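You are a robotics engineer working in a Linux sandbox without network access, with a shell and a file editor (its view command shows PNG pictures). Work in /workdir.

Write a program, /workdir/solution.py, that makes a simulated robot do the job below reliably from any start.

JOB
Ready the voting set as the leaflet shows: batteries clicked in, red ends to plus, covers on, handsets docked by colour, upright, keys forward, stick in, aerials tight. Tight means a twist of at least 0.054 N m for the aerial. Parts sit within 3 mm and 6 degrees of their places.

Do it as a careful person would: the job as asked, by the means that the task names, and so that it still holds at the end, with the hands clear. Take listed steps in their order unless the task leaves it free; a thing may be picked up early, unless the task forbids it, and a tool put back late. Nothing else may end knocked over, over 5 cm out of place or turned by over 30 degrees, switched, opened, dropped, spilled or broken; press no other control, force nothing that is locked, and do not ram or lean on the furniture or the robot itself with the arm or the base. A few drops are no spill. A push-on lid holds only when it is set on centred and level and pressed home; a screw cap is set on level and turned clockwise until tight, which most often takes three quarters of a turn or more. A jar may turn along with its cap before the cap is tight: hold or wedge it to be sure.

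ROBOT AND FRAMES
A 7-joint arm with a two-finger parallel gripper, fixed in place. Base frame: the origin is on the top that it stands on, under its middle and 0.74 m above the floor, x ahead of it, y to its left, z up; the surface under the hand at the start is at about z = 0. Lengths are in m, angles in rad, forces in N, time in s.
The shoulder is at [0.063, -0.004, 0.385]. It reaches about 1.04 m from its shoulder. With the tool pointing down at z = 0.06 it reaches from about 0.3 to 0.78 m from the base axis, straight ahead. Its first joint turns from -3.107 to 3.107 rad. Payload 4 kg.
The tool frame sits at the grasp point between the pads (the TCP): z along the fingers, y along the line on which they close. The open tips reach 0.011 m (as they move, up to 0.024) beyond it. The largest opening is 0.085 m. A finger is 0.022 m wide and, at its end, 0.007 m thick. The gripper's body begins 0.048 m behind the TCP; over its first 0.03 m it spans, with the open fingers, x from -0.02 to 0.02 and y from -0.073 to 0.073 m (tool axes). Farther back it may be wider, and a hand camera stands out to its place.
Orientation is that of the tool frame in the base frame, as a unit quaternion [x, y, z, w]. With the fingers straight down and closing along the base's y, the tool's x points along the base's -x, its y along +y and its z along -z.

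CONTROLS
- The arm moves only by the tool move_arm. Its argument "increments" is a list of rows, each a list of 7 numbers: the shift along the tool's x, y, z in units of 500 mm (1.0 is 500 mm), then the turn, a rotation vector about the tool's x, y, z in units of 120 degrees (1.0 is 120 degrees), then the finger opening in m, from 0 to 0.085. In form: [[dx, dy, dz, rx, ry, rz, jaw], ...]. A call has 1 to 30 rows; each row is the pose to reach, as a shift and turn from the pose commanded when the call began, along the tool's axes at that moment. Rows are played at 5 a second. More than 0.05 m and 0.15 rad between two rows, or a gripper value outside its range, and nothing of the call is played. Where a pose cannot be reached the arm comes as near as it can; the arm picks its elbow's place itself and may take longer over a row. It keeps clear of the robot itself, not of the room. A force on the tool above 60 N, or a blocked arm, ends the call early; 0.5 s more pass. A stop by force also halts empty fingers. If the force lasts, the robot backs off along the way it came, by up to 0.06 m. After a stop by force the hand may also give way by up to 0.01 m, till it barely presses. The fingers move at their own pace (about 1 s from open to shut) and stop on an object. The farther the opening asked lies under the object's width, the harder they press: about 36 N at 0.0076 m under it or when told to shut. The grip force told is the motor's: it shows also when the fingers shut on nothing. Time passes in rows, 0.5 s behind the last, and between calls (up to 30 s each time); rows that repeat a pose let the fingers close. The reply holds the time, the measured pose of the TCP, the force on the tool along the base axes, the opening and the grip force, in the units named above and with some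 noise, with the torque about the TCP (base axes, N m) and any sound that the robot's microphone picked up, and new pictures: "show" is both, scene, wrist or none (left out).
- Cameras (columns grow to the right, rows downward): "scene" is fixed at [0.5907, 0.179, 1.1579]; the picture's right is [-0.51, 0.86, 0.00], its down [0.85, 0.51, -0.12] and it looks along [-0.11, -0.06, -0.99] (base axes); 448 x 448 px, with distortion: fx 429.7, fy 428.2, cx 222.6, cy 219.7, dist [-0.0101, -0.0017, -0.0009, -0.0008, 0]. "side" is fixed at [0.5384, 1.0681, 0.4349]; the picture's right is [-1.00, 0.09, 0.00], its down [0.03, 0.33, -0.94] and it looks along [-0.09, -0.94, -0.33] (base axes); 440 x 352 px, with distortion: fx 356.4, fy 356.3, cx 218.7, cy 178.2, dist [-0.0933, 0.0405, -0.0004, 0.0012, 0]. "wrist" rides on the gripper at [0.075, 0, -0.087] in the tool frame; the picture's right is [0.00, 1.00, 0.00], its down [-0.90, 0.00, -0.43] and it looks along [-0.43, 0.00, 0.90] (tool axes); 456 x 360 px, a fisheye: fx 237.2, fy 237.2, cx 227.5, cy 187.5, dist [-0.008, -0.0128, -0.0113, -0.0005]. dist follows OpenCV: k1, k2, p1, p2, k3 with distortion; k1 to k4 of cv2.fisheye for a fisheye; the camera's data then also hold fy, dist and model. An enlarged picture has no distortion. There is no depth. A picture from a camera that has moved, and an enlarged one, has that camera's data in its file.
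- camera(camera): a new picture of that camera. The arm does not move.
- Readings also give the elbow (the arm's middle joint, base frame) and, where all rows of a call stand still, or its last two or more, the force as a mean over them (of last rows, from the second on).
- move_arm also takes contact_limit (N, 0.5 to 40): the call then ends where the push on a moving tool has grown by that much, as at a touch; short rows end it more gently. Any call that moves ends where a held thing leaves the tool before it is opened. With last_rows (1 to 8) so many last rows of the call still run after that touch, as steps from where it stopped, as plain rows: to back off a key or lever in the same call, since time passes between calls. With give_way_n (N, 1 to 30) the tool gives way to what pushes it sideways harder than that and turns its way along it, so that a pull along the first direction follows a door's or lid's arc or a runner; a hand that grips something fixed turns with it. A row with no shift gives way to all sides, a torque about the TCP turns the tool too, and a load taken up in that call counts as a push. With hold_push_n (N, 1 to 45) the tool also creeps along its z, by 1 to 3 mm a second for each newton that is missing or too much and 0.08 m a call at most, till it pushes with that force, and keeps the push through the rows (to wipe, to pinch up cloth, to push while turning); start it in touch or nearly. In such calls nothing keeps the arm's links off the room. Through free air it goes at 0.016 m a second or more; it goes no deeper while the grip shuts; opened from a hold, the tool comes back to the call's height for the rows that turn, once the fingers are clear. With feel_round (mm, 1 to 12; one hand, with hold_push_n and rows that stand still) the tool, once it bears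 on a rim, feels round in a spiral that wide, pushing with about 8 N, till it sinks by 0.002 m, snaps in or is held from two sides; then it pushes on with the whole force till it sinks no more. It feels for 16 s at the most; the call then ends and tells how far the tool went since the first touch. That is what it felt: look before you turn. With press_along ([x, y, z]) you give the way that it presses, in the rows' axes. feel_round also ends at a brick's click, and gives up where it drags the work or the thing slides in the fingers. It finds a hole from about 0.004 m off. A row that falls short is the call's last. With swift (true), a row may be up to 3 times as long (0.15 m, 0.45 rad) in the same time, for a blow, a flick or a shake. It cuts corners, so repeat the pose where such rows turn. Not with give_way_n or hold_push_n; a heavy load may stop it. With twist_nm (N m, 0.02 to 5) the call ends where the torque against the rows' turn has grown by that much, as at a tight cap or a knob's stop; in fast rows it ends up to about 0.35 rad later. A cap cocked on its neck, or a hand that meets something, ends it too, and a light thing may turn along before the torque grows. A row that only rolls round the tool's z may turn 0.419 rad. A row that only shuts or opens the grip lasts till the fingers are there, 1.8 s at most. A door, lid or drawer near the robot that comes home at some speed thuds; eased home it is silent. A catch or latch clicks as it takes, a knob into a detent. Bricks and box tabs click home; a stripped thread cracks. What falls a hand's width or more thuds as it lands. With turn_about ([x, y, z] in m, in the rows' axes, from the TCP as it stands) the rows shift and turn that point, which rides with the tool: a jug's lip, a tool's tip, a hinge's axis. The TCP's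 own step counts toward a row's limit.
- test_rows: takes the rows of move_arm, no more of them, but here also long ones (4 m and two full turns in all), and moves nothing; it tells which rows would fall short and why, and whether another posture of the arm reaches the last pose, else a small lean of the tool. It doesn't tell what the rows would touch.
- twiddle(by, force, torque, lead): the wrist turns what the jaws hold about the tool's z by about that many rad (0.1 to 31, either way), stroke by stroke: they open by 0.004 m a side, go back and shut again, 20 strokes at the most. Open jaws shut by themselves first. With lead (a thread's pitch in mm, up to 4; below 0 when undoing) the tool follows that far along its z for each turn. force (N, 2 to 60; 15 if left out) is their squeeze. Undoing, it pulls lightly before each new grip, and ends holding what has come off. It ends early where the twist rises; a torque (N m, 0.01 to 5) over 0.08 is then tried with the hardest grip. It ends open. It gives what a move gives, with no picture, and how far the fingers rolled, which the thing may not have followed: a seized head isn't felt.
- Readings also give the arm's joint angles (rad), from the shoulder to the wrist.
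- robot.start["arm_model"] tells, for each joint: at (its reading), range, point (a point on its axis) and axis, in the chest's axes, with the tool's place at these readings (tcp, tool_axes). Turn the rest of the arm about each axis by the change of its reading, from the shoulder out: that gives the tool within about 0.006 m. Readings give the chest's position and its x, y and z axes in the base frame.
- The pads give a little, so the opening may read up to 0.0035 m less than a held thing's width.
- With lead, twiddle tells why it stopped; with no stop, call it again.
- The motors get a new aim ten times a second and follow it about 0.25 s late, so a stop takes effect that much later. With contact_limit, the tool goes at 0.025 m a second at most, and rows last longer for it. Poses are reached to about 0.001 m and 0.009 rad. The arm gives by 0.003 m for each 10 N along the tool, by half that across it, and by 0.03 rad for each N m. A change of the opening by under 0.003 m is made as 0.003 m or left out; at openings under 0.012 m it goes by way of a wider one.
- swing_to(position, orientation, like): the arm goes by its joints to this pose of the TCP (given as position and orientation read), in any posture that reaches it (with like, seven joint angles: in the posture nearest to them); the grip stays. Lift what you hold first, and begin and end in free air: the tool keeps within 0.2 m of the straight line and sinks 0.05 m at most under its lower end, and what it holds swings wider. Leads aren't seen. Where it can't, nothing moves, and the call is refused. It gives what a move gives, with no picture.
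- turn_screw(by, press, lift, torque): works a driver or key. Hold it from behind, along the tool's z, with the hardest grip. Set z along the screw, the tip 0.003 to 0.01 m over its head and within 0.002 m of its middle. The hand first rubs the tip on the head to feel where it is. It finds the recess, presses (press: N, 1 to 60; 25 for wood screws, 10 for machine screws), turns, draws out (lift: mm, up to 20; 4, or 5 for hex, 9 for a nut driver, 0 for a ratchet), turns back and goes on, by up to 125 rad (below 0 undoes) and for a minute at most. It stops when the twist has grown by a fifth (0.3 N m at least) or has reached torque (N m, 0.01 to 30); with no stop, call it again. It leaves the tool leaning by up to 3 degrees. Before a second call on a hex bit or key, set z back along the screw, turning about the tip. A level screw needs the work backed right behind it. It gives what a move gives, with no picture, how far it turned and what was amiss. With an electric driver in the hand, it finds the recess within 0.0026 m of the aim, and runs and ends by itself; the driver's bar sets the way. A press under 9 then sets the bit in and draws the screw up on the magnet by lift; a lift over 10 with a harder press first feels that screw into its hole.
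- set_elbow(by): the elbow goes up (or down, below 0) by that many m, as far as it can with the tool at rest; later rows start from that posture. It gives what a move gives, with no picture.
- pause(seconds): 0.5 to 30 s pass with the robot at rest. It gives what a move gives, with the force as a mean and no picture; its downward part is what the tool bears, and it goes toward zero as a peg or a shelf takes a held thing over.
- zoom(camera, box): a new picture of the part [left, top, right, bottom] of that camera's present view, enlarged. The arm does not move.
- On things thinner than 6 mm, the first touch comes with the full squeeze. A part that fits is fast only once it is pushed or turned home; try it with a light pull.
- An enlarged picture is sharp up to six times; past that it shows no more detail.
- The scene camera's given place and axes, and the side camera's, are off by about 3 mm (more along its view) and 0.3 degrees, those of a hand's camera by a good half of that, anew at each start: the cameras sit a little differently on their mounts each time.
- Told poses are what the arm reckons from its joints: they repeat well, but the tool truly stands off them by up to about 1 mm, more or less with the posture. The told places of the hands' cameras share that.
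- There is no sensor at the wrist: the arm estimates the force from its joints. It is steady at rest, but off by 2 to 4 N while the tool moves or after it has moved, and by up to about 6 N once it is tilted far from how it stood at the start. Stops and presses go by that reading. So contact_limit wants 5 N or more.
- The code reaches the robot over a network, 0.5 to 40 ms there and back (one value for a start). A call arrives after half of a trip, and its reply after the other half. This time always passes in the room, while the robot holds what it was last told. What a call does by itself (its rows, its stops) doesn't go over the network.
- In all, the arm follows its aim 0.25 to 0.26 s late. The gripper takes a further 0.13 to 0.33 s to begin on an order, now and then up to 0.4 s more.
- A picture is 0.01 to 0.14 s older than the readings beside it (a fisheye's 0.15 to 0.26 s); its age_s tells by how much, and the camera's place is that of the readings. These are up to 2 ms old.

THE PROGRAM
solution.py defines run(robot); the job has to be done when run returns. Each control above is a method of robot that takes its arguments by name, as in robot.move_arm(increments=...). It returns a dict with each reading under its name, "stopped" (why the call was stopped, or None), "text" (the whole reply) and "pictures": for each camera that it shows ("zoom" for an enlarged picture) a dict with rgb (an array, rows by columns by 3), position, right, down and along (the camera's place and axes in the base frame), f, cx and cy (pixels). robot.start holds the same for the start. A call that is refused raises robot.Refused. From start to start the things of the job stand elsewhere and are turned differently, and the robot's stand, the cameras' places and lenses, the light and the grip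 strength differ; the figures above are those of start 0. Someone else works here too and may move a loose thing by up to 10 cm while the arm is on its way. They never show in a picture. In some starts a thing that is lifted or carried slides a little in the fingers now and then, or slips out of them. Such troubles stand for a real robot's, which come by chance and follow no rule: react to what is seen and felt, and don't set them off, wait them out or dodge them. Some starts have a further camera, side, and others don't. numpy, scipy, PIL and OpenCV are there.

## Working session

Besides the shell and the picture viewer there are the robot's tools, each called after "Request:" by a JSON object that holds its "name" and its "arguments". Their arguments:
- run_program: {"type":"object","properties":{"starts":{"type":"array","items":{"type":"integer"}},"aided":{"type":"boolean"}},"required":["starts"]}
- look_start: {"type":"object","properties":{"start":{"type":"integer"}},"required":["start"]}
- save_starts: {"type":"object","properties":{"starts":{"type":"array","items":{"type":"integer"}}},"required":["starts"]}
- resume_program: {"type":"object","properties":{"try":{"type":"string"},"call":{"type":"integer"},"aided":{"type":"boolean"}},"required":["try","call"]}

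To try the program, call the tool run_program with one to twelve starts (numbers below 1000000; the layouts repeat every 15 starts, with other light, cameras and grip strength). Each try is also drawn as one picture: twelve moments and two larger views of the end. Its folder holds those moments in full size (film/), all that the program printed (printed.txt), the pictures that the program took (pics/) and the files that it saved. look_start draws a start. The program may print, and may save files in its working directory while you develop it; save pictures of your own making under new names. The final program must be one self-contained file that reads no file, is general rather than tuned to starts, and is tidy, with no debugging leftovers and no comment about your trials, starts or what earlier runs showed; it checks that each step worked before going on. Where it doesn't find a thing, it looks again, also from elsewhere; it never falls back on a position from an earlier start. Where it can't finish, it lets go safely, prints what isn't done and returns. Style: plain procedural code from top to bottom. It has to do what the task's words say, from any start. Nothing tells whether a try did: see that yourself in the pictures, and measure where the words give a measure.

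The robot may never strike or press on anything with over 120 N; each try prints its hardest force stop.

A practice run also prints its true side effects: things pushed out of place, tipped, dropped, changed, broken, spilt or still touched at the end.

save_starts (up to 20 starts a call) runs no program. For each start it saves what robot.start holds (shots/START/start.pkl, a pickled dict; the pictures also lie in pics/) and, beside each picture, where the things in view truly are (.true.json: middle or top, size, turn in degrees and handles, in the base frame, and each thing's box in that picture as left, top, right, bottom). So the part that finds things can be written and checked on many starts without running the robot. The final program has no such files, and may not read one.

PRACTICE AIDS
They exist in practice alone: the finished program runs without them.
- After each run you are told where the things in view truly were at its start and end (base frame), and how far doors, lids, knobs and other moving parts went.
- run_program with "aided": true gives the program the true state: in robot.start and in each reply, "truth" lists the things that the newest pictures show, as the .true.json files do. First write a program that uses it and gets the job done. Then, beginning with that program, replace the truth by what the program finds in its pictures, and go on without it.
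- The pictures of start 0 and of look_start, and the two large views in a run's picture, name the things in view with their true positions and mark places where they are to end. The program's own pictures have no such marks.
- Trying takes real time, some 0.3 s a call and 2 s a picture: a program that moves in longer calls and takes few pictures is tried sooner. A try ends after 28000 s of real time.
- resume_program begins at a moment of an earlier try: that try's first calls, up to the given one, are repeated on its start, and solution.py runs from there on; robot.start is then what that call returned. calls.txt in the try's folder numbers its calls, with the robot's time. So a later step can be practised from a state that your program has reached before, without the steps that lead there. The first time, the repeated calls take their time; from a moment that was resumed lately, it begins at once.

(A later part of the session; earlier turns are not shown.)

```bash
cd /workdir/dev; cat p2_arm.py p4_space.py
```

```text
# ---------------------------------------------------------------- the arm's kinematics

def read_arm_model(start):
    model = start["arm_model"]
    chest = pose(np.array(start["chest axes"]).T, start["chest position"])
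    bot["at"] = np.array(model["at"])
    bot["limits"] = np.array(model["range"]).T + [[0.12, 0.1, 0.12, 0.3, 0.12, 0.1, 0.25],
                                                  [-0.12, -0.1, -0.12, -0.1, -0.12, -0.1, -0.25]]
    bot["points"] = apply(chest, model["point"])
    bot["axes"] = np.array([unit(chest[:3, :3] @ axis) for axis in model["axis"]])
    axes = Rotation.from_matrix(np.array(model["tool_axes"]).T).as_matrix()
    bot["tcp"] = chest @ pose(axes, model["tcp"])


def forward(q):
    """Tool poses, and points on and directions of the joints' axes, for rows of joint angles."""
    T = np.tile(np.eye(4), (len(q), 1, 1))
    points, axes = [], []
    for j, (point, axis) in enumerate(zip(bot["points"], bot["axes"])):
        points.append(T[:, :3, :3] @ point + T[:, :3, 3])
        axes.append(T[:, :3, :3] @ axis)
        step = np.tile(np.eye(4), (len(q), 1, 1))
        step[:, :3, :3] = Rotation.from_rotvec(np.outer(q[:, j] - bot["at"][j], axis)).as_matrix()
        step[:, :3, 3] = point - step[:, :3, :3] @ point
        T = T @ step
    return T @ bot["tcp"], np.stack(points, 1), np.stack(axes, 1)


def solve(goals, q, rounds=25):
    """Joint angles near q that reach each of the tool poses, and which of them do."""
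    goals, q = np.asarray(goals), np.clip(q, *bot["limits"])
    for _ in range(rounds + 1):
        T, points, axes = forward(q)
        twist = Rotation.from_matrix(goals[:, :3, :3] @ T[:, :3, :3].transpose(0, 2, 1)).as_rotvec()
        miss = np.hstack([goals[:, :3, 3] - T[:, :3, 3], 0.3 * twist])
        if np.abs(miss).max() < 0.0002:
            break
        J = np.concatenate([np.cross(axes, T[:, None, :3, 3] - points), 0.3 * axes], 2)
        free = np.ones(q.shape + (1,))
        for _ in range(2):
            K = J * free
            step = (K @ np.linalg.solve(K.transpose(0, 2, 1) @ K + 1e-4 * np.eye(6), miss[..., None]))[..., 0]
            free[(q <= bot["limits"][0]) & (step < 0) | (q >= bot["limits"][1]) & (step > 0)] = 0
        q = np.clip(q + step / np.maximum(1, np.abs(step).max(1, keepdims=True) / 0.4), *bot["limits"])
    return q, np.abs(miss).max(1) < 0.0008


def strain(q):
    """How awkward a posture is: the elbow swung aside, stretched or folded, a wrist near its end."""
    over = np.maximum(np.abs(q[:, 4:]) - [1.2, 1.6, 2.3], 0)
    return (0.5 * q[:, 2] ** 2 + np.sum(over ** 2 * [0.5, 4, 2], 1)
            + 6 * np.maximum(0.7 - q[:, 3], 0) ** 2 + 10 * np.maximum(q[:, 3] - 2.2, 0) ** 2)


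def postures(goals):
    """The easiest elbow-up posture for each tool pose, and its strain (inf where there is none)."""
    goals = np.asarray(goals)
    wrist = goals[:, :3, 3] - 0.31 * goals[:, :3, 2] - bot["points"][1]
    best, cost = np.zeros((len(goals), 7)), np.full(len(goals), np.inf)
    span = np.linalg.norm(wrist, axis=1)
    for swivel in (0.0, 0.6, -0.6):
        i = np.flatnonzero((span > 0.24) & (span < 0.74) & (cost > 0.3))
        if len(i) == 0:
            break
        q = np.zeros((len(i), 7))
        q[:, 0] = np.arctan2(wrist[i, 1], wrist[i, 0]) + swivel
        q[:, 2] = swivel
        q[:, 3] = np.arccos(np.clip((span[i] ** 2 - 0.2759) / 0.2645, -1, 1))
        q[:, 1] = np.arccos(wrist[i, 2] / span[i]) - np.arcsin(0.3143 * np.sin(q[:, 3]) / span[i])
        q[:, 5] = 0.5
        T = forward(q)[0]
        q[:, 6] = np.arctan2(-np.sum(goals[i, :3, 0] * T[:, :3, 1], 1), np.sum(goals[i, :3, 0] * T[:, :3, 0], 1))
        q, reached = solve(goals[i], q)
        new = np.where(reached & (np.abs(q[:, 2]) < 1.4), strain(q), np.inf)
        better = new < cost[i]
        best[i[better]], cost[i[better]] = q[better], new[better]
    return best, cost


# ---------------------------------------------------------------- room to move

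STAND = [(shift(0.0175, 0.0415, 0.0825), (0.104, 0.173, 0.018)), (shift(0.06, 0, 0.25), (0.05, 0.05, 0.17)),
         (shift(-0.05, 0.17, 0.65), (0.03, 0.03, 0.55))]
STAND += [(flat(0, 0, 0.03, k * 45 * DEG), (0.111, 0.046, 0.035)) for k in range(4)]


def obstacles(skip=()):
    """Boxes, as pose and half size, round the robot's stand, the things and the wall behind the leaflet."""
    boxes = list(STAND)
    for name, thing in world.items():
        T = thing["pose"]
        if name in skip or T is None:
            continue
        if name == "leaflet":
            boxes += [(T @ SHEET @ shift(z=-0.03), (0.215, 0.162, 0.035)), (T @ shift(0, 0.44, 0.7), (1.5, 0.2, 0.7))]
        elif thing["kind"] == "aerial":
            boxes += [(T, (0.004, 0.004, 0.0455)), (T @ shift(z=-0.015), (0.006, 0.006, 0.03))]
        elif model_of(name) == "open handset":
            boxes += [(T @ shift(*points.mean(0)), np.ptp(points, axis=0) / 2 + r) for points, r in shape_of(name)]
        elif thing["on"] not in names("handset") or model_of(thing["on"]) == "open handset":
            boxes.append((T, HALF[thing["kind"]]))
    return boxes


def hand_balls(width):
    """Balls (x, y, z, radius) that fill the hand and wrist, in the tool frame."""
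    tip, y = tip_reach(width) / MM, width / 2 / MM
    balls = [(0, s, -68, 22) for s in (-18, 0, 18)] + [(62, s, -160, 26) for s in (-28, 0, 28)]
    balls += [(0, 0, -108, 41), (0, 0, -135, 44), (81, 0, -100, 26), (55, 0, -118, 15), (-48, 0, -105, 26)]
    balls += [(0, 0, z, 52) for z in (-165, -205, -245, -285)]
    for side in (1, -1):
        balls += [(x, side * (y + 3.3), tip - z, 3.5) for x in (-7.5, 0, 7.5) for z in (3.5, 10, 18, 30)]
        balls += [(x, side * (y + 8.5), tip - z, 5) for x in (-3.5, 3.5) for z in (7, 16, 28)]
        knuckle, root = np.array([y + 19, tip - 48]), np.array([47 + y / 3, -85])
        for s, z in (knuckle - [12, -2], knuckle, (knuckle + root) / 2, root):
            balls += [(x, side * s, z, 11) for x in (-8, 8)]
    return np.array(balls) * MM


def thing_balls(kind, T=LEVEL):
    r = min(0.005, HALF[kind].min())
    spans = [np.linspace(r - half, half - r, int(np.ceil((half - r) / 0.007)) + 1) for half in HALF[kind]]
    centres = apply(T, grid(*spans))
    return np.column_stack([centres, np.full(len(centres), r)])


def distance(centres, radii, boxes):
    """For each row of balls, how near it comes to a box."""
    nearest = np.full(len(centres), 1.0)
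    for T, half in boxes:
        d = np.abs((centres - T[:3, 3]) @ T[:3, :3]) - half
        d = np.linalg.norm(np.maximum(d, 0), axis=2) + np.minimum(d.max(2), 0) - radii
        nearest = np.minimum(nearest, d.min(1))
    return nearest


def carried(tools, balls):
    tools = np.reshape(tools, (-1, 4, 4))
    return np.einsum("nij,mj->nmi", tools[:, :3, :3], balls[:, :3]) + tools[:, None, :3, 3]


def room(tools, balls, boxes):
    return distance(carried(tools, balls), balls[:, 3], boxes)


def height(tools, balls):
    return (carried(tools, balls)[..., 2] - balls[:, 3]).min(1)


def arm_room(q, boxes):
    """How near the forearm comes to a box."""
    points = forward(q)[1]
    share = np.linspace(0, 1, 9)[:, None]
    return distance(points[:, None, 3] * (1 - share) + points[:, None, 5] * share, 0.06, boxes)


def load_balls():
    """The hand as it is now, with what it holds."""
    balls = hand_balls(max(bot["width"], bot["jaw"]))
    return np.vstack([balls, thing_balls(world[bot["holds"]]["kind"], bot["held"])]) if bot["holds"] else balls


def margin(tools, free):
    """The room wanted at each pose of a way; less near its ends, where there may be little."""
    travelled = np.cumsum(np.r_[0, np.linalg.norm(np.diff(tools[:, :3, 3], axis=0), axis=1)])
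    wanted = np.minimum(free[0] + travelled / 8, free[-1] + (travelled[-1] - travelled) / 8)
    return np.minimum(0.8 * wanted, 0.025) - 0.001


def inland(points):
    """How far inside the well-covered part of the table the points lie."""
    rim = ConvexHull(bot["table"][:, :2]).equations
    return -(points[:, :2] @ rim[:, :2].T + rim[:, 2]).max(1)


def clear_way(q0, q1):
    """Postures through which the arm gets from q0 to q1, raised at the shoulder as far as needed."""
    balls, boxes = load_balls(), obstacles(family(bot["holds"]))
    shoulder = np.eye(7)[1]
    best, most = None, -1.0
    for lift, ramp in [(0, 0.5)] + list(itertools.product((0.1, 0.2, 0.35, 0.55, 0.8, 1.1), (0.2, 0))):
        stops = [q0, q0 + ramp * (q1 - q0) - lift * shoulder, q1 - ramp * (q1 - q0) - lift * shoulder, q1]
        stops = stops if lift else [q0, q1]
        q = np.vstack([np.linspace(a, b, int(np.abs((b - a) * [4, 4, 3, 3, 2, 2, 1]).max() / 0.1) + 2)
                       for a, b in zip(stops, stops[1:])])
        tools = forward(q)[0]
        free = np.min([room(tools, balls, boxes), height(tools, balls), arm_room(q, boxes)], 0)
        spare = (free - margin(tools, free)).min()
        if spare > 0:
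            return stops[1:]
        if spare > most and free.min() > 0.003:
            best, most = stops[1:], spare
    return best


def polar(T):
    """A tool pose as bearing and distance from the shoulder, height, lean (two numbers) and heading."""
    x, y = T[:2, 3] - bot["points"][1, :2]
    local = turn(Z, -np.arctan2(y, x)) @ T
    lean = unit(np.cross(-Z, local[:3, 2])) * np.arccos(min(1, -local[2, 2]))
    return np.array([np.arctan2(y, x), np.hypot(x, y), T[2, 3], *lean[:2], yaw_of(turn(-lean) @ local)])


def from_polar(bearing, reach, z, lean_x, lean_y, heading):
    return (flat(*bot["points"][1, :2], z, bearing) @ shift(reach) @ turn((lean_x, lean_y, 0))
            @ hand_down((0, 0, 0), heading))


def low_way(goal, q):
    """Tool poses that take what is held to a goal low over the table, and round the other things if they can."""
    balls, boxes = load_balls(), obstacles(family(bot["holds"]))
    start, end, t = polar(bot["tool"]), polar(goal), np.linspace(0, 1, 37)
    end[5] += 2 * np.pi * np.round((q[6] - bot["joints"][6] - end[5] + start[5]) / (2 * np.pi))
    ways, costs = [], []
    for bulge in np.arange(-4, 5) * 0.06:
        places = start + np.outer(t, end - start) + np.outer(bulge * np.sin(np.pi * t), np.eye(6)[1])
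        tools = np.array([from_polar(*place) for place in places])
        free = np.minimum(room(tools, balls, boxes), height(tools, balls))
        wanted, lift = margin(tools, free), np.zeros(len(t))
        while np.any(free < wanted) and lift.max() < 0.2:
            i = np.flatnonzero(free < wanted)
            lift[i] += 0.015
            raised = [moved(tools[k], lift[k] * Z) for k in i]
            free[i] = np.minimum(room(raised, balls, boxes), height(raised, balls))
        centres = (tools @ bot["held"])[:, :3, 3]
        steps = np.r_[0, np.linalg.norm(np.diff(centres, axis=0), axis=1)]
        apart = np.abs(np.cumsum(steps) - np.cumsum(steps)[:, None])
        lift = (lift - np.maximum(apart - 0.02, 0)).max(1)
        tools[:, 2, 3] += lift
        over_things = distance((centres * (1, 1, 0) + 0.005 * Z)[:, None], 0.025, boxes) < 0
        risk = 1 + 25 * lift + 2 * over_things + 40 * np.maximum(0.03 - inland(centres), 0)
        ways.append(tools)
        costs.append(steps @ risk if room(tools, balls, boxes).min() > min(0.003, *wanted) else np.inf)
    ways, costs, joints = np.array(ways), np.array(costs), np.tile(bot["joints"], (len(ways), 1))
    for k in range(0, len(t), 3):
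        joints, reached = solve(ways[:, k], joints, 12)
        costs += np.where(reached & (arm_room(joints, boxes) > 0.01), 0.05 * strain(joints), np.inf)
    return [*ways[costs.argmin()], goal] if costs.min() < np.inf else None


# ---------------------------------------------------------------- moving

def trouble(why):
    raise RuntimeError(why)


def lost(name, what_happened):
    """Raises trouble with a thing that has to be looked for afresh."""
    world[name].update(on=None, home=False, unsure=world[name]["kind"] in RESTS)
    trouble(f"the {name} {what_happened}")


def note(reply, still=False):
    """Keeps the readings of a reply."""
    bot.update(tool=pose(Rotation.from_quat(reply["orientation"]).as_matrix(), reply["position"]),
               joints=np.array(reply["joint angles"]), width=reply["width"], force=np.array(reply["force"]),
               stopped=reply["stopped"], still=still)
    bot["snaps"] += any(word in line for line in reply["text"].splitlines() if line.startswith("heard")
                        for word in ("snap", "click"))
    if bot["holds"]:
        put(bot["holds"], bot["tool"] @ bot["held"])
    return reply


def check_hold():
    """Raises trouble if what was held has left the fingers."""
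    name = bot["holds"]
    if name and bot["width"] < bot["held width"] - 0.003:
        bot["holds"] = None
        lost(name, "slipped out of the fingers")


def play(steps, **options):
    """Plays steps in the tool frame as rows; tells whether they were stopped."""
    rows = [[float(v) for v in (*step[:3, 3] / 0.5, *rotvec(step) / (120 * DEG), bot["jaw"])] for step in steps]
    note(bot["robot"].move_arm(increments=rows, **options))
    if bot["stopped"] and bot["holds"]:
        stopped = bot["stopped"]
        note(bot["robot"].pause(seconds=1.0), still=True)
        bot["stopped"] = stopped
    check_hold()
    return bool(bot["stopped"])


def glide(goal, stride=0.03, **options):
    """Moves the tool in a straight line; tells whether it was stopped on the way."""
    while True:
        step = inverse(bot["tool"]) @ goal
        length, angle = gap(LEVEL, step)
        count = int(max(1, np.ceil(length / stride), np.ceil(angle / 0.12)))
        stopped = play([between(LEVEL, step, k / count) for k in range(1, min(count, 30) + 1)], **options)
        if stopped or count <= 30:
            return stopped


def follow(way):
    """Moves the tool gently through a row of poses, with the elbow kept up; tells whether it was stopped on the way."""
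    way = [bot["tool"]] + way
    time = np.cumsum([0] + [np.max(np.divide(gap(a, b), (0.02, 0.1))) + 1e-6 for a, b in zip(way, way[1:])])
    places = np.interp(np.linspace(0, time[-1], int(time[-1]) + 2)[1:], time, range(len(way)))
    poses = [between(way[int(k)], way[int(np.ceil(k))], k % 1) for k in places]
    for k in range(0, len(poses), 14):
        if play([inverse(bot["tool"]) @ T for T in poses[k:k + 14]]):
            return True
        if abs(bot["joints"][2]) > 0.5:
            note(bot["robot"].set_elbow(by=0.3))
            check_hold()
    return False


def nudge(v, **options):
    return glide(moved(bot["tool"], v), **options)


def approach(goal):
    """Goes slowly to a pose that should be free; tells whether it got there or nearly, and backs off if not."""
    start = bot["tool"]
    if glide(goal, stride=0.005, contact_limit=8) and gap(bot["tool"], goal)[0] > 0.004:
        glide(start)
        return False
    return True


def settle(goal, point=(0, 0, 0)):
    """Brings a point of the tool frame as near to its goal as steps of 1 mm and half a degree allow."""
    for _ in range(4):
        error = inverse(bot["tool"]) @ goal
        options = []
        for extra in grid((0, -1, 1), (0, -1, 1), (0,)):
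            angles = (np.round(rotvec(error) / (0.5 * DEG) * 0.85) + extra) * 0.5 * DEG
            way = apply(error, point) - apply(turn(angles), point)
            step = np.round(way / MM * 0.9) * MM
            cost = np.hypot(np.linalg.norm((way - step)[:2]), 0.025 * np.linalg.norm(angles - rotvec(error)))
            options.append((cost + 0.00005 * (step.any() or angles.any()), step, angles))
        _, step, angles = min(options, key=lambda option: option[0])
        if not step.any() and not angles.any():
            return
        play([shift(*step) @ turn(angles)] * 2)


def set_jaw(width):
    if abs(width - bot["jaw"]) > 0.002:
        bot["jaw"] = float(np.clip(width, 0, 0.085))
        play([LEVEL])


def rest():
    if not bot["still"]:
        note(bot["robot"].pause(seconds=0.5), still=True)
        check_hold()


def swing(goal, like):
    try:
        note(bot["robot"].swing_to(position=goal[:3, 3].tolist(), like=like.tolist(),
                                   orientation=Rotation.from_matrix(goal[:3, :3]).as_quat().tolist()))
    except bot["robot"].Refused:
        way = [between(bot["tool"], goal, t) for t in np.linspace(0.1, 1, 10)]
        if min(room(way, load_balls(), obstacles(family(bot["holds"]))).min(), height(way, load_balls()).min()) < 0.005:
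            raise
        glide(goal, stride=0.02)
    if bot["stopped"]:
        rest()
        trouble("the arm was stopped in a swing")
    check_hold()


def travel(goal, q=None):
    """Takes the arm to a pose in free air, round what is in the way; a load goes low and slowly."""
    if q is None:
        (q,), (cost,) = postures([goal])
        if cost == np.inf:
            trouble("a place is out of reach")
    way = low_way(goal, q) if bot["holds"] else None
    if way and follow(way):
        trouble("the arm was stopped on its way")
    if way and gap(bot["tool"], goal)[0] < 0.01:
        return
    for _ in range(3):
        stops = clear_way(bot["joints"], q)
        if stops:
            break
        nudge(0.04 * Z, stride=0.01, contact_limit=10)
    else:
        trouble("there is no clear way for the arm")
    for stop in stops:
        parts = int(np.abs((stop - bot["joints"]) * [1, 1, 0.7, 0.7, 0.5, 0.5, 0]).max() / 0.9) + 1
        for like in np.linspace(bot["joints"], stop, parts + 1)[1:]:
            swing(goal if np.allclose(like, q) else forward(like[None])[0][0], like)
```

```bash
cd /workdir/dev; cat p5_plans.py p6b_fallen.py
```

```text
# ---------------------------------------------------------------- keeping track

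def add(name, kind, colour=None):
    """Enters a thing. It is "home" once fitted, "unsure" till it is looked for, "odd" if not flat on the table."""
    world[name] = {"kind": kind, "colour": colour, "pose": None, "last": None, "on": None, "home": False,
                   "unsure": False, "odd": False, "top known": False, "balked": 0, "blanks": []}


def put(name, T, on=None):
    """Records where a thing is and what carries it; what it carries itself goes along."""
    world[name].update(pose=T, last=T, on=on, seat=inverse(world[on]["pose"]) @ T if on else None)
    for other, thing in world.items():
        if thing["on"] == name:
            put(other, T @ thing["seat"], name)


def forget(name):
    for member in family(name):
        world[member]["pose"] = None


def family(name):
    return [name] + [member for other in world if name and world[other]["on"] == name for member in family(other)]


def names(kind):
    return [name for name, thing in world.items() if thing["kind"] == kind]


def model_of(name):
    thing = world[name]
    is_open = thing["kind"] == "handset" and not world[f"{thing['colour']} cover"]["home"]
    return "open handset" if is_open else thing["kind"]


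def shape_of(name):
    return SHAPES[model_of(name)]


def body_of(name):
    return placed(shape_of(name), world[name]["pose"])


def extent(name):
    """The heights of a thing's lowest and highest point."""
    T = world[name]["pose"]
    half = np.abs(T[2, :3]) @ HALF[world[name]["kind"]]
    return T[2, 3] - half, T[2, 3] + half


def stands(name):
    return abs(world[name]["pose"][2, np.argmax(HALF[world[name]["kind"]])]) > 0.9


# ---------------------------------------------------------------- choosing grasps and places

GRIP_DEPTHS = {"handset": (0.025, 0.014), "cover": (0.02,), "stick": (0.022, 0.015), "aerial": (0.028,),
               "battery": (0.02,)}


def grasps(name):
    """Ways to take a thing as it rests, each with the tool's pose, the width gripped and a cost."""
    T, kind = levelled(world[name]["pose"]), world[name]["kind"]
    tilt = world[name]["pose"] @ inverse(T)
    half, up = HALF[kind], np.argmax(np.abs(T[2, :3]))
    bottom, top = T[2, 3] - half[up], T[2, 3] + half[up]
    sides = [(np.arctan2(T[1, k], T[0, k]), 2 * half[k], half[3 - up - k]) for k in range(3) if k != up]
    if kind == "aerial" and stands(name):
        sides = [(sides[0][0] + a * DEG, 0.014, 0) for a in range(0, 180, 15)]
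    found = []
    for (across, width, length), side in itertools.product(sides, (90 * DEG, -90 * DEG)):
        if width > 0.07:
            continue
        spare = length - 0.016
        offsets = (0, spare, -spare) if spare > 0.005 else (0,)
        if model_of(name) == "open handset" and up == 1:
            offsets = offsets[1:]
        pitches = np.array((0, 15, -15, 30, -30, 45, -45, 57, -57)) * DEG
        for offset, pitch, depth in itertools.product(offsets, pitches, GRIP_DEPTHS[kind]):
            anchor = apply(flat(*T[:2, 3], top - depth + 0.008, across + side), (offset, 0, 0))
            gripped = 0.011 if kind == "aerial" and apply(inverse(T), anchor)[2] > 0.015 else width
            tool = hand_down(anchor, across + side, pitch) @ shift(z=0.008 - tip_reach(gripped))
            pads = np.vstack([pad(gripped + spread, k)[0] for spread in (0, 0.016) for k in (1, -1)])
            tool[2, 3] += max(0, bottom + (0.0043 if top - bottom > 0.012 else 0.003)
                              - apply(tool, pad(gripped, 1)[0])[:, 2].min())
            tool = tilt @ tool
            tool[2, 3] += max(0, 0.002 - apply(tool, pads)[:, 2].min())
            cost = np.arccos(min(1, -tool[2, 2])) + 0.3 * bool(offset) + 0.6 * (depth < GRIP_DEPTHS[kind][0])
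            cost += 0.6 * (kind == "battery" and width > 0.02) + 0.2 * (width > 0.06)
            cost += 1.5 * (kind == "stick") * np.arccos(np.clip(-tool[:3, 2] @ T[:3, 2], 0, 1))
            if tool[2, 2] < -0.45:
                found.append(dict(tool=tool, width=gripped, pitch=pitch, offset=offset, cost=cost))
    return found


def passable(paths, balls, boxes):
    """For rows of tool poses to be passed in a straight line: the posture at the first, and a cost."""
    paths = np.array(paths)
    steps = np.concatenate([paths[:, :-1] * (1 - t) + paths[:, 1:] * t for t in np.linspace(0, 1, 4)], 1)
    free = room(steps, balls, boxes).reshape(len(paths), -1).min(1)
    large = balls[balls[:, 3] > 0.01]
    free = np.minimum(free, height(steps, large).reshape(len(paths), -1).min(1) - 0.003)
    first, cost = np.zeros((len(paths), 7)), np.where(free > 0.0015, 100 * np.maximum(0.008 - free, 0), np.inf)
    i = np.flatnonzero(cost < np.inf)
    if len(i):
        first[i], effort = postures(paths[i, 0])
        q = first[i]
        for k in range(paths.shape[1]):
            q, reached = solve(paths[i, k], q)
            effort = np.where(reached & (arm_room(q, boxes) > 0.005), np.maximum(effort, strain(q)), np.inf)
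        cost[i] += effort
    return first, cost


def way_out(name, grasp, boxes):
    """Shifts that lift a gripped thing clear: straight up, or first out from under the robot's stand."""
    back = -unit(grasp["tool"][:3, 2] * [1, 1, 0]) * (grasp["pitch"] != 0)
    hand, load = hand_balls(grasp["width"]), thing_balls(world[name]["kind"], grasp["held"])
    around = STAND if world[name]["odd"] else obstacles(family(name) + [world[name]["on"]])
    for way in [[0.06 * Z]] + [[z * Z, z * Z + 0.06 * back, 0.06 * Z + 0.08 * back] for z in (0.03, 0.012)]:
        stops = [moved(grasp["tool"], v) for v in way]
        tools = [between(a, b, t) for a, b in zip([grasp["tool"]] + stops, stops) for t in (0.34, 0.67, 1)]
        if room(tools, hand, boxes).min() > 0.001 and room(tools[1:], load, around).min() > 0.002:
            if solve(stops[-1:], grasp["q"][None])[1][0]:
                return way
    return None


def open_grasps(name, options, boxes):
    """Those of the grasps that the arm can get to and lift the thing from, the easiest first."""
    thing, found = world[name], []
    core = [(thing["pose"], HALF[thing["kind"]] - 0.004)]
    if thing["odd"]:
        boxes = [(moved(T, -0.003 * Z), half) for T, half in boxes]
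    for width in {option["width"] for option in options}:
        batch = [option for option in options if option["width"] == width]
        paths = [[option["tool"] @ shift(z=-0.055), option["tool"]] for option in batch]
        openings = (width + 0.016, width + 0.008)
        firsts, costs = zip(*[passable(paths, hand_balls(opening), boxes + core) for opening in openings])
        costs = np.array(costs) + [[0], [0.4]]
        for i, (option, k) in enumerate(zip(batch, costs.argmin(0))):
            if costs[k, i] < np.inf:
                cost = option["cost"] + costs[k, i] + 0.1 * np.abs(firsts[k][i] - bot["joints"]).max()
                cost += sum(np.all(np.less(gap(option["tool"], miss), (0.008, 0.2))) for miss in bot["misses"])
                found.append(dict(option, opening=openings[k], hover=paths[i][0], q=firsts[k][i], cost=cost,
                                  held=inverse(option["tool"]) @ thing["pose"]))
    found = [dict(grasp, way=way_out(name, grasp, boxes)) for grasp in sorted(found, key=lambda g: g["cost"])[:40]]
    return [grasp for grasp in found if grasp["way"]]


def best_pair(options, goals, boxes, rise):
    """The cheapest of the grasps together with one of the goals (pose, cost) that it can bring the thing to."""
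    best = None
    for width in {option["width"] for option in options}:
        pairs = [(option, goal, extra) for option in options if option["width"] == width for goal, extra in goals]
        tools = [goal @ inverse(option["held"]) for option, goal, _ in pairs]
        pairs = [(*pair, tool) for pair, tool in zip(pairs, tools) if tool[2, 2] < -0.45]
        if not pairs:
            continue
        first, cost = passable([[moved(pair[3], rise * Z), pair[3]] for pair in pairs], hand_balls(width + 0.008), boxes)
        for (option, goal, extra, tool), q, c in zip(pairs, first, cost):
            c += option["cost"] + extra + 0.08 * np.abs(q - option["q"]).max()
            if c < (best["total"] if best else np.inf):
                best = dict(option, goal=goal, goal_q=q, total=c)
    return best


def free_spots(name):
    """Places on the table with room round them for a thing, the handiest first."""
    radius = HALF[world[name]["kind"]].max()
    spots = bot["table"]
    reach = np.linalg.norm(spots[:, :2] - bot["points"][1, :2], axis=1)
    spots, reach = spots[(reach > 0.32) & (reach < 0.66)], reach[(reach > 0.32) & (reach < 0.66)]
    free = distance(spots[:, None] + np.outer((0.005, 0.07), Z), radius, obstacles(family(name)))
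    loose = [thing["pose"][:3, 3] for other, thing in world.items() if other == name
             or thing["kind"] in RESTS and thing["pose"] is not None and thing["on"] is None]
    cost = 40 * np.maximum(0.06 - free, 0) + 8 * np.maximum(np.abs(reach - 0.48) - 0.08, 0)
    cost += 6 * np.maximum(0.08 - inland(spots), 0) + np.linalg.norm(spots - world[name]["pose"][:3, 3], axis=1)
    cost += 2 * np.linalg.norm(spots[:, None] - loose, axis=2).mean(1)
    chosen = []
    for spot in spots[np.argsort(cost)[:200]][free[np.argsort(cost)[:200]] > 0.015]:
        if all(np.linalg.norm(spot - other) > 0.06 for other in chosen):
            chosen.append(spot)
    return chosen[:8]


def can_rest(held, rests):
    """Whether a thing held like this can be set down in one of these attitudes, with the hand above it."""
    return any((how @ inverse(held))[2, 2] < -0.45 for how in rests)


def plan_aside(name, options, rests, next_grip=None):
    """A grasp and a free place at which to set the thing down in one of the given attitudes, handy for a next grip."""
    kind, boxes = world[name]["kind"], obstacles(family(name))
    options = [option for option in options if can_rest(option["held"], rests)][:10]
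    for spot in free_spots(name) if options else ():
        goals = [resting(kind, how, *spot, yaw * DEG) for how in rests for yaw in range(0, 360, 30)]
        costs = np.zeros(len(goals))
        if next_grip is not None:
            paths = [[goal @ inverse(next_grip) @ shift(z=z) for z in (-0.055, 0)] for goal in goals]
            costs = 2 * passable(paths, hand_balls(0.066), boxes)[1]
        plan = best_pair(options, list(zip(goals, costs)), boxes, 0.06)
        if plan:
            return plan
    return None


def attitude(T):
    """How a thing in this pose rests, apart from its place and heading."""
    if T is None:
        return LEVEL
    k = np.argmax(np.abs(T[2, :3]))
    up, ahead = np.eye(3)[k] * np.sign(T[2, k]), np.eye(3)[(k + 1) % 3]
    return pose(np.array([ahead, np.cross(up, ahead), up]))


# ---------------------------------------------------------------- finding what has fallen

def relief(skip):
    """A map of the heights of the things that have been found, a millimetre to the pixel."""
    heights = np.zeros((1600, 1400), np.float32)
    for name, thing in world.items():
        if thing["pose"] is None or name == "leaflet" or name in skip:
            continue
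        parts = sorted(body_of(name), key=lambda part: part[0][:, 2].max())
        if thing["pose"][2, 2] > 0.9:
            parts += placed(HOLLOWS.get(model_of(name), []), thing["pose"])
        layer = np.zeros_like(heights)
        for points, r in parts:
            rim = np.vstack([points[:, :2] + r * d for d in grid((-1, 1), (-1, 1), (0,))[:, :2] * 0.7])
            cv2.fillConvexPoly(layer, cv2.convexHull(np.round(rim / MM + (300, 800)).astype(np.int32)),
                               float(points[:, 2].max() + r))
        heights = np.maximum(heights, layer)
    return heights


def under(heights, points):
    """The heights of a relief under these points."""
    columns = np.clip(points[..., 0] / MM + 300.5, 0, 1399).astype(int)
    return heights[np.clip(points[..., 1] / MM + 800.5, 0, 1599).astype(int), columns]


def skin(name, dice, count=1200):
    """Points strewn over a thing's surface, their normals, and for each colour how much each point should show it."""
    kind, colour = world[name]["kind"], world[name]["colour"]
    triangles, normals = [], []
    for points, r in SHAPES[kind] + [PLUG] * (kind == "stick"):
        hull = ConvexHull(points + r * np.sign(points - points.mean(0)) * 0.7)
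        triangles.append(hull.points[hull.simplices])
        normals.append(hull.equations[:, :3])
    triangles, normals = np.vstack(triangles), np.vstack(normals)
    areas = np.linalg.norm(np.cross(*(triangles[:, 1:] - triangles[:, :1]).transpose(1, 0, 2)), axis=1)
    k = dice.choice(len(areas), count, p=areas / areas.sum())
    points = np.einsum("ni,nij->nj", dice.dirichlet((1, 1, 1), count), triangles[k])
    x, y, z = points.T / MM
    paint = {colour: np.ones(count)}
    if kind == "battery":
        paint = {"yellow": 1.0 * (x < 13), "red": 1.0 * (x >= 13)}
    elif kind == "stick":
        paint[colour][z < -12] = 0
    elif kind == "handset":
        paint[colour][(z < -10.5) & (np.abs(x - 12.5) < 42) & (np.abs(y) < 20)] = -0.7
        if model_of(name) == "open handset":
            paint[colour][(z > 10.5) & (np.abs(x - 3) < 27) & (np.abs(y) < 17)] = -0.7
    return points, normals[k], paint


def look_alikes(pic, colour):
    """A map of where known things may show this colour."""
    known = np.zeros(pic["seen"].shape, np.uint8)
    for name, thing in world.items():
        if thing["pose"] is None or not in_front(pic, name):
            continue
        alike = thing["colour"] in (colour, "print") or (thing["colour"], colour) in (("yellow", "red"), ("tan", "orange"))
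        mask = draw(pic, body_of(name) if alike else [], 2)
        if thing["kind"] == "handset" and apply(inverse(thing["pose"]), pic["pose"][:3, 3])[2] < 0:
            mask |= draw(pic, placed([KEYS], thing["pose"]), 2)
        elif model_of(name) == "open handset" and colour in COLOURS:
            mask &= 1 - draw(pic, placed(CELLS, thing["pose"]))
        elif name == "dock":
            mask &= 1 - draw(pic, placed(DOCK_TOP, thing["pose"]))
            mask |= draw(pic, placed(DOCK_MARKS + DOCK_SLOTS, thing["pose"]), 2)
        known |= mask
    return known.astype(np.float32)


def evidence(pic, colour):
    """A map: 1 where a picture shows a colour that no known thing accounts for, -1 where it does not show it."""
    shown = 2 * presence(pic, colour) - 1
    if colour == "dark" and world["dock"]["pose"] is not None and in_front(pic, "dock"):
        value = pic["hsv"][..., 2]
        top = draw(pic, placed(DOCK_TOP, world["dock"]["pose"])) * presence(pic, colour) * pic["seen"] > 0.9
        if top.any():
            shown[top] = 2 * within(value[top] / np.median(value[top]), -9, 0.72, 0.2) - 1
    return np.minimum(shown, 1 - look_alikes(pic, colour)) * pic["seen"]


def suit(views, heights, model, R, xy):
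    """Lets a thing, turned by R, sink onto the relief at xy.

    Returns its height, how much of it the views bear out, and how much of it they should show.
    """
    points, normals, paint = model
    P = points @ R.transpose(0, 2, 1) + np.pad(xy, ((0, 0), (0, 1)))[:, None]
    z = (under(heights, P) - P[..., 2]).max(1)
    P[..., 2] += z[:, None]
    support, area = 0, 0
    for pic, maps in views:
        toward = pic["pose"][:3, 3] - P
        depth = np.linalg.norm(toward, axis=2)
        toward /= depth[..., None]
        weight = np.maximum(np.sum(normals @ R.transpose(0, 2, 1) * toward, 2), 0) * (np.median(depth[:, 0]) / depth) ** 2
        for step in (0.005, 0.015, 0.04, 0.08):
            on_ray = P + step * toward
            weight *= under(heights, on_ray) < on_ray[..., 2] + 0.003
        uv = project(pic, P)
        support += sum(np.mean(sample(maps[colour], uv) * weight * share, 1) for colour, share in paint.items())
        area += np.mean(weight, 1)
    return z, 4 * support / len(views), 4 * area / len(views)


def open_ground(spots):
    """Which of the spots lie neither in the robot's foot nor under the leaflet nor in the wall behind it."""
    free = np.linalg.norm(spots[:, :2], axis=1) > 0.13
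    if world["leaflet"]["pose"] is not None:
        x, y, _ = apply(inverse(world["leaflet"]["pose"]), spots).T
        free &= y < np.where(np.abs(x) < 0.22, 0.02, 0.25)
    return free


def fallen_pose(pics, name, spots):
    """The pose, near one of the spots and resting on whatever is there, that suits the pictures; None if none does."""
    forget(name)
    last = world[name]["last"]
    higher = [other for other, thing in world.items() if thing["pose"] is not None and (thing["odd"] or thing["unsure"])
              and thing["pose"][2, 3] > last[2, 3] + 0.006]
    pics = [dict(pic) for pic in pics]
    for pic, other in itertools.product(pics, higher):
        hide(pic, body_of(other), 1)
    half, dice, heights = HALF[world[name]["kind"]], np.random.default_rng(0), relief(higher)
    points, normals, paint = skin(name, dice)
    sharp = [{colour: evidence(pic, colour) for colour in paint} for pic in pics]
    spots = spots[open_ground(spots)]
    spots = spots + np.outer(under(heights, spots) + 0.008, Z)
    cloud = spots[:, None] + grid((-1, 0, 1), (-1, 0, 1), (0,)) * 0.4 * np.median(half)
    hint = sum(np.maximum(sample(maps[world[name]["colour"]], project(pic, cloud)), 0).mean(1)
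               for pic, maps in zip(pics, sharp)) ** 3
    if np.sum(hint) < 0.01:
        return None
    xy = spots[dice.choice(len(spots), 4000, p=hint / hint.sum()), :2]
    R = (Rotation.from_rotvec(np.outer(dice.uniform(0, 2 * np.pi, 4000), Z)).as_matrix()
         @ np.array(FACES)[dice.integers(6, size=4000), :3, :3])
    flips = np.array([turn(axis, np.pi)[:3, :3] for axis in (X, Y, Z)])
    brood = 1
    for spread, kept in zip(np.geomspace(0.008, 0.0004, 28), np.geomspace(200, 6, 28).astype(int)):
        count = min(len(points), 60 + 100000 // len(R))
        views = [(pic, {colour: cv2.GaussianBlur(m, (0, 0), min(8, 0.3 + 0.3 * spread * pic["f"] / pic["pose"][2, 3]))
                        for colour, m in maps.items()}) for pic, maps in zip(pics, sharp)]
        model = points[:count], normals[:count], {colour: share[:count] for colour, share in paint.items()}
        z, support, area = suit(views, heights, model, R, xy)
        aloft = z - half[np.abs(R[:, 2]).argmax(1)] - under(heights, xy)
        score = support - 4 * np.maximum(aloft, 0) - 0.3 * np.linalg.norm(xy - last[:2, 3], axis=1)
        score += 0.005 * np.sum(R * last[:3, :3], (1, 2))
        best = score.reshape(-1, brood).argmax(1) + np.arange(0, len(R), brood)
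        best = best[np.argsort(-score[best])[:kept]]
        T, sure = pose(R[best[0]], (*xy[best[0]], z[best[0]])), support[best[0]] > 0.06 + 0.3 * area[best[0]]
        brood = 10
        R, xy = np.repeat(R[best], brood, 0), np.repeat(xy[best], brood, 0)
        R[1::brood] = [levelled(pose(option))[:3, :3] for option in R[1::brood]]
        R[2::brood] = R[2::brood] @ flips[dice.integers(3, size=kept)]
        strays = dice.normal(0, spread, (len(R), 5)) * (np.arange(len(R)) % brood > 2)[:, None]
        strays[:, 2:4] *= dice.integers(2, size=(len(R), 1))
        R, xy = Rotation.from_rotvec(strays[:, 2:] / half.max()).as_matrix() @ R, xy + 0.7 * strays[:, :2]
    return T if sure else None


def examine(name):
    """Measures a thing that may lie anyhow, and what it lies on, in pictures from two sides."""
    thing = world[name]
    before, half = thing["pose"], HALF[thing["kind"]]
    centre = before[:3, 3]
    options = grid(range(0, 360, 45), (0, -20, 25, 50), (0, 0.07))
    views = np.array([hand_down(centre, a * DEG, pitch * DEG) @ shift(z=-0.06 - half.max() - back)
                      for a, pitch, back in options])
    sights = (views @ CAMERA_MOUNT)[:, :3, 3] - centre
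    q, cost = passable([[view, view] for view in views], hand_balls(0.085) + [0, 0, 0, 0.012], obstacles())
    cost += np.abs(options) @ (0, 0.01, 6)
    cost += 2 * (distance(centre + sights[:, None] * np.linspace(0.08, 0.8, 20)[:, None], 0, obstacles([name])) < 0)
    sights /= np.linalg.norm(sights, axis=1, keepdims=True)
    pics = []
    while len(pics) < 2 and cost.min() < np.inf:
        k = np.argmin(cost + 0.1 * np.abs(q - bot["joints"]).max(1))
        if clear_way(bot["joints"], q[k]) is None:
            cost[k] = np.inf
            continue
        travel(views[k], q[k])
        set_jaw(0.085)
        pics.append(close_up(centre + grid((-1, 1), (-1, 1), (-0.3, 0.3)) * (half.max() + 0.03)))
        cost += 12 * np.maximum(sights @ sights[k] - 0.75, 0)
    for other, near in world.items():
        if near["pose"] is not None and not (near["on"] or near["odd"] or near["unsure"] or other == "leaflet"):
            if distance(centre[None, None], half.max(), [(near["pose"], HALF[near["kind"]])])[0] < 0.01:
                for pic in pics:
                    T = best_fit(shade(pic, other), other, [near["pose"]], (0.003, 0.003, 0, 0, 0, 0.03))
                    put(other, near["pose"] if T is None else T)
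    T = fallen_pose(pics, name, spots_round(before, 0, 0.035, 0.005))
    if T is None:
        thing["blanks"].append(before)
    else:
        T = unrolled(thing["kind"], sharpened(pics, name, T))
        rest_height = np.abs(levelled(T)[2, :3]) @ half
        thing.update({"unsure": False, "top known": False,
                      "odd": gap(T, levelled(T))[1] > 0.14 or T[2, 3] > rest_height + 0.0035})
        put(name, T if thing["odd"] else pose(levelled(T)[:3, :3], (*T[:2, 3], rest_height)))


def sharpened(pics, name, T):
    """A rough pose fitted to the edges in the pictures, and turned over as a cover's hollow or a stick's plug says."""
    thing = world[name]
    pics = [dict(pic, seen=pic["seen"] * (1 - look_alikes(pic, thing["colour"]))) for pic in pics]
    fitted, share = fit([layer for pic in pics for layer in layers_of(pic, name)], T, [0.003] * 3 + [0.1] * 3,
                        reaches=(14, 10, 7, 5, 4, 3, 2))
    T = fitted if share > 0.55 else T
    if thing["kind"] == "cover":
        eyes = np.array([unit(apply(inverse(T), pic["pose"][:3, 3])) for pic in pics])
        k = np.argmax(np.abs(eyes[:, 2]))
        side = np.sign(eyes[k, 2])
        rim, middle = (level_of(pics[k], likeness(pics[k], "bright"), apply(T, rectangle(x, y, side * 0.0055)))[0]
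                       for x, y in ((0.028, 0.02), (0.01, 0.008)))
        if (rim - middle < -0.1) == (side > 0):
            T = T @ turn(X, np.pi)
    if thing["kind"] == "stick" and abs(T[2, 2]) < 0.75:
        T = max(T, T @ shift(z=0.0113) @ turn(X, np.pi), key=lambda option: sum(plug_mark(pic, option) for pic in pics))
    return T


def plug_mark(pic, T):
    """How much the place of a lying stick's plug differs in colour from what lies on either side of it."""
    across = unit(np.cross(T[:3, 2], pic["pose"][:3, 3] - T[:3, 3]))
    line = apply(T, grid((0,), (0,), np.linspace(-0.021, -0.016, 5)))
    left, middle, right = (sample(np.log(pic["image"] + 5), project(pic, line + side * across)).mean(0)
                           for side in (-0.011, 0, 0.011))
    return min(np.linalg.norm(middle - left), np.linalg.norm(middle - right))


def unrolled(kind, T):
    """The pose with a lying battery or aerial rolled so that its y axis is level."""
    k = np.argmax(HALF[kind])
    if kind not in ("battery", "aerial") or abs(T[2, k]) > 0.75:
        return T
    axis, across = T[:3, k], unit(np.cross(Z, T[:3, k]))
    axes = [axis, across, np.cross(axis, across)] if k == 0 else [np.cross(across, axis), across, axis]
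    return pose(np.array(axes).T, T[:3, 3])
```

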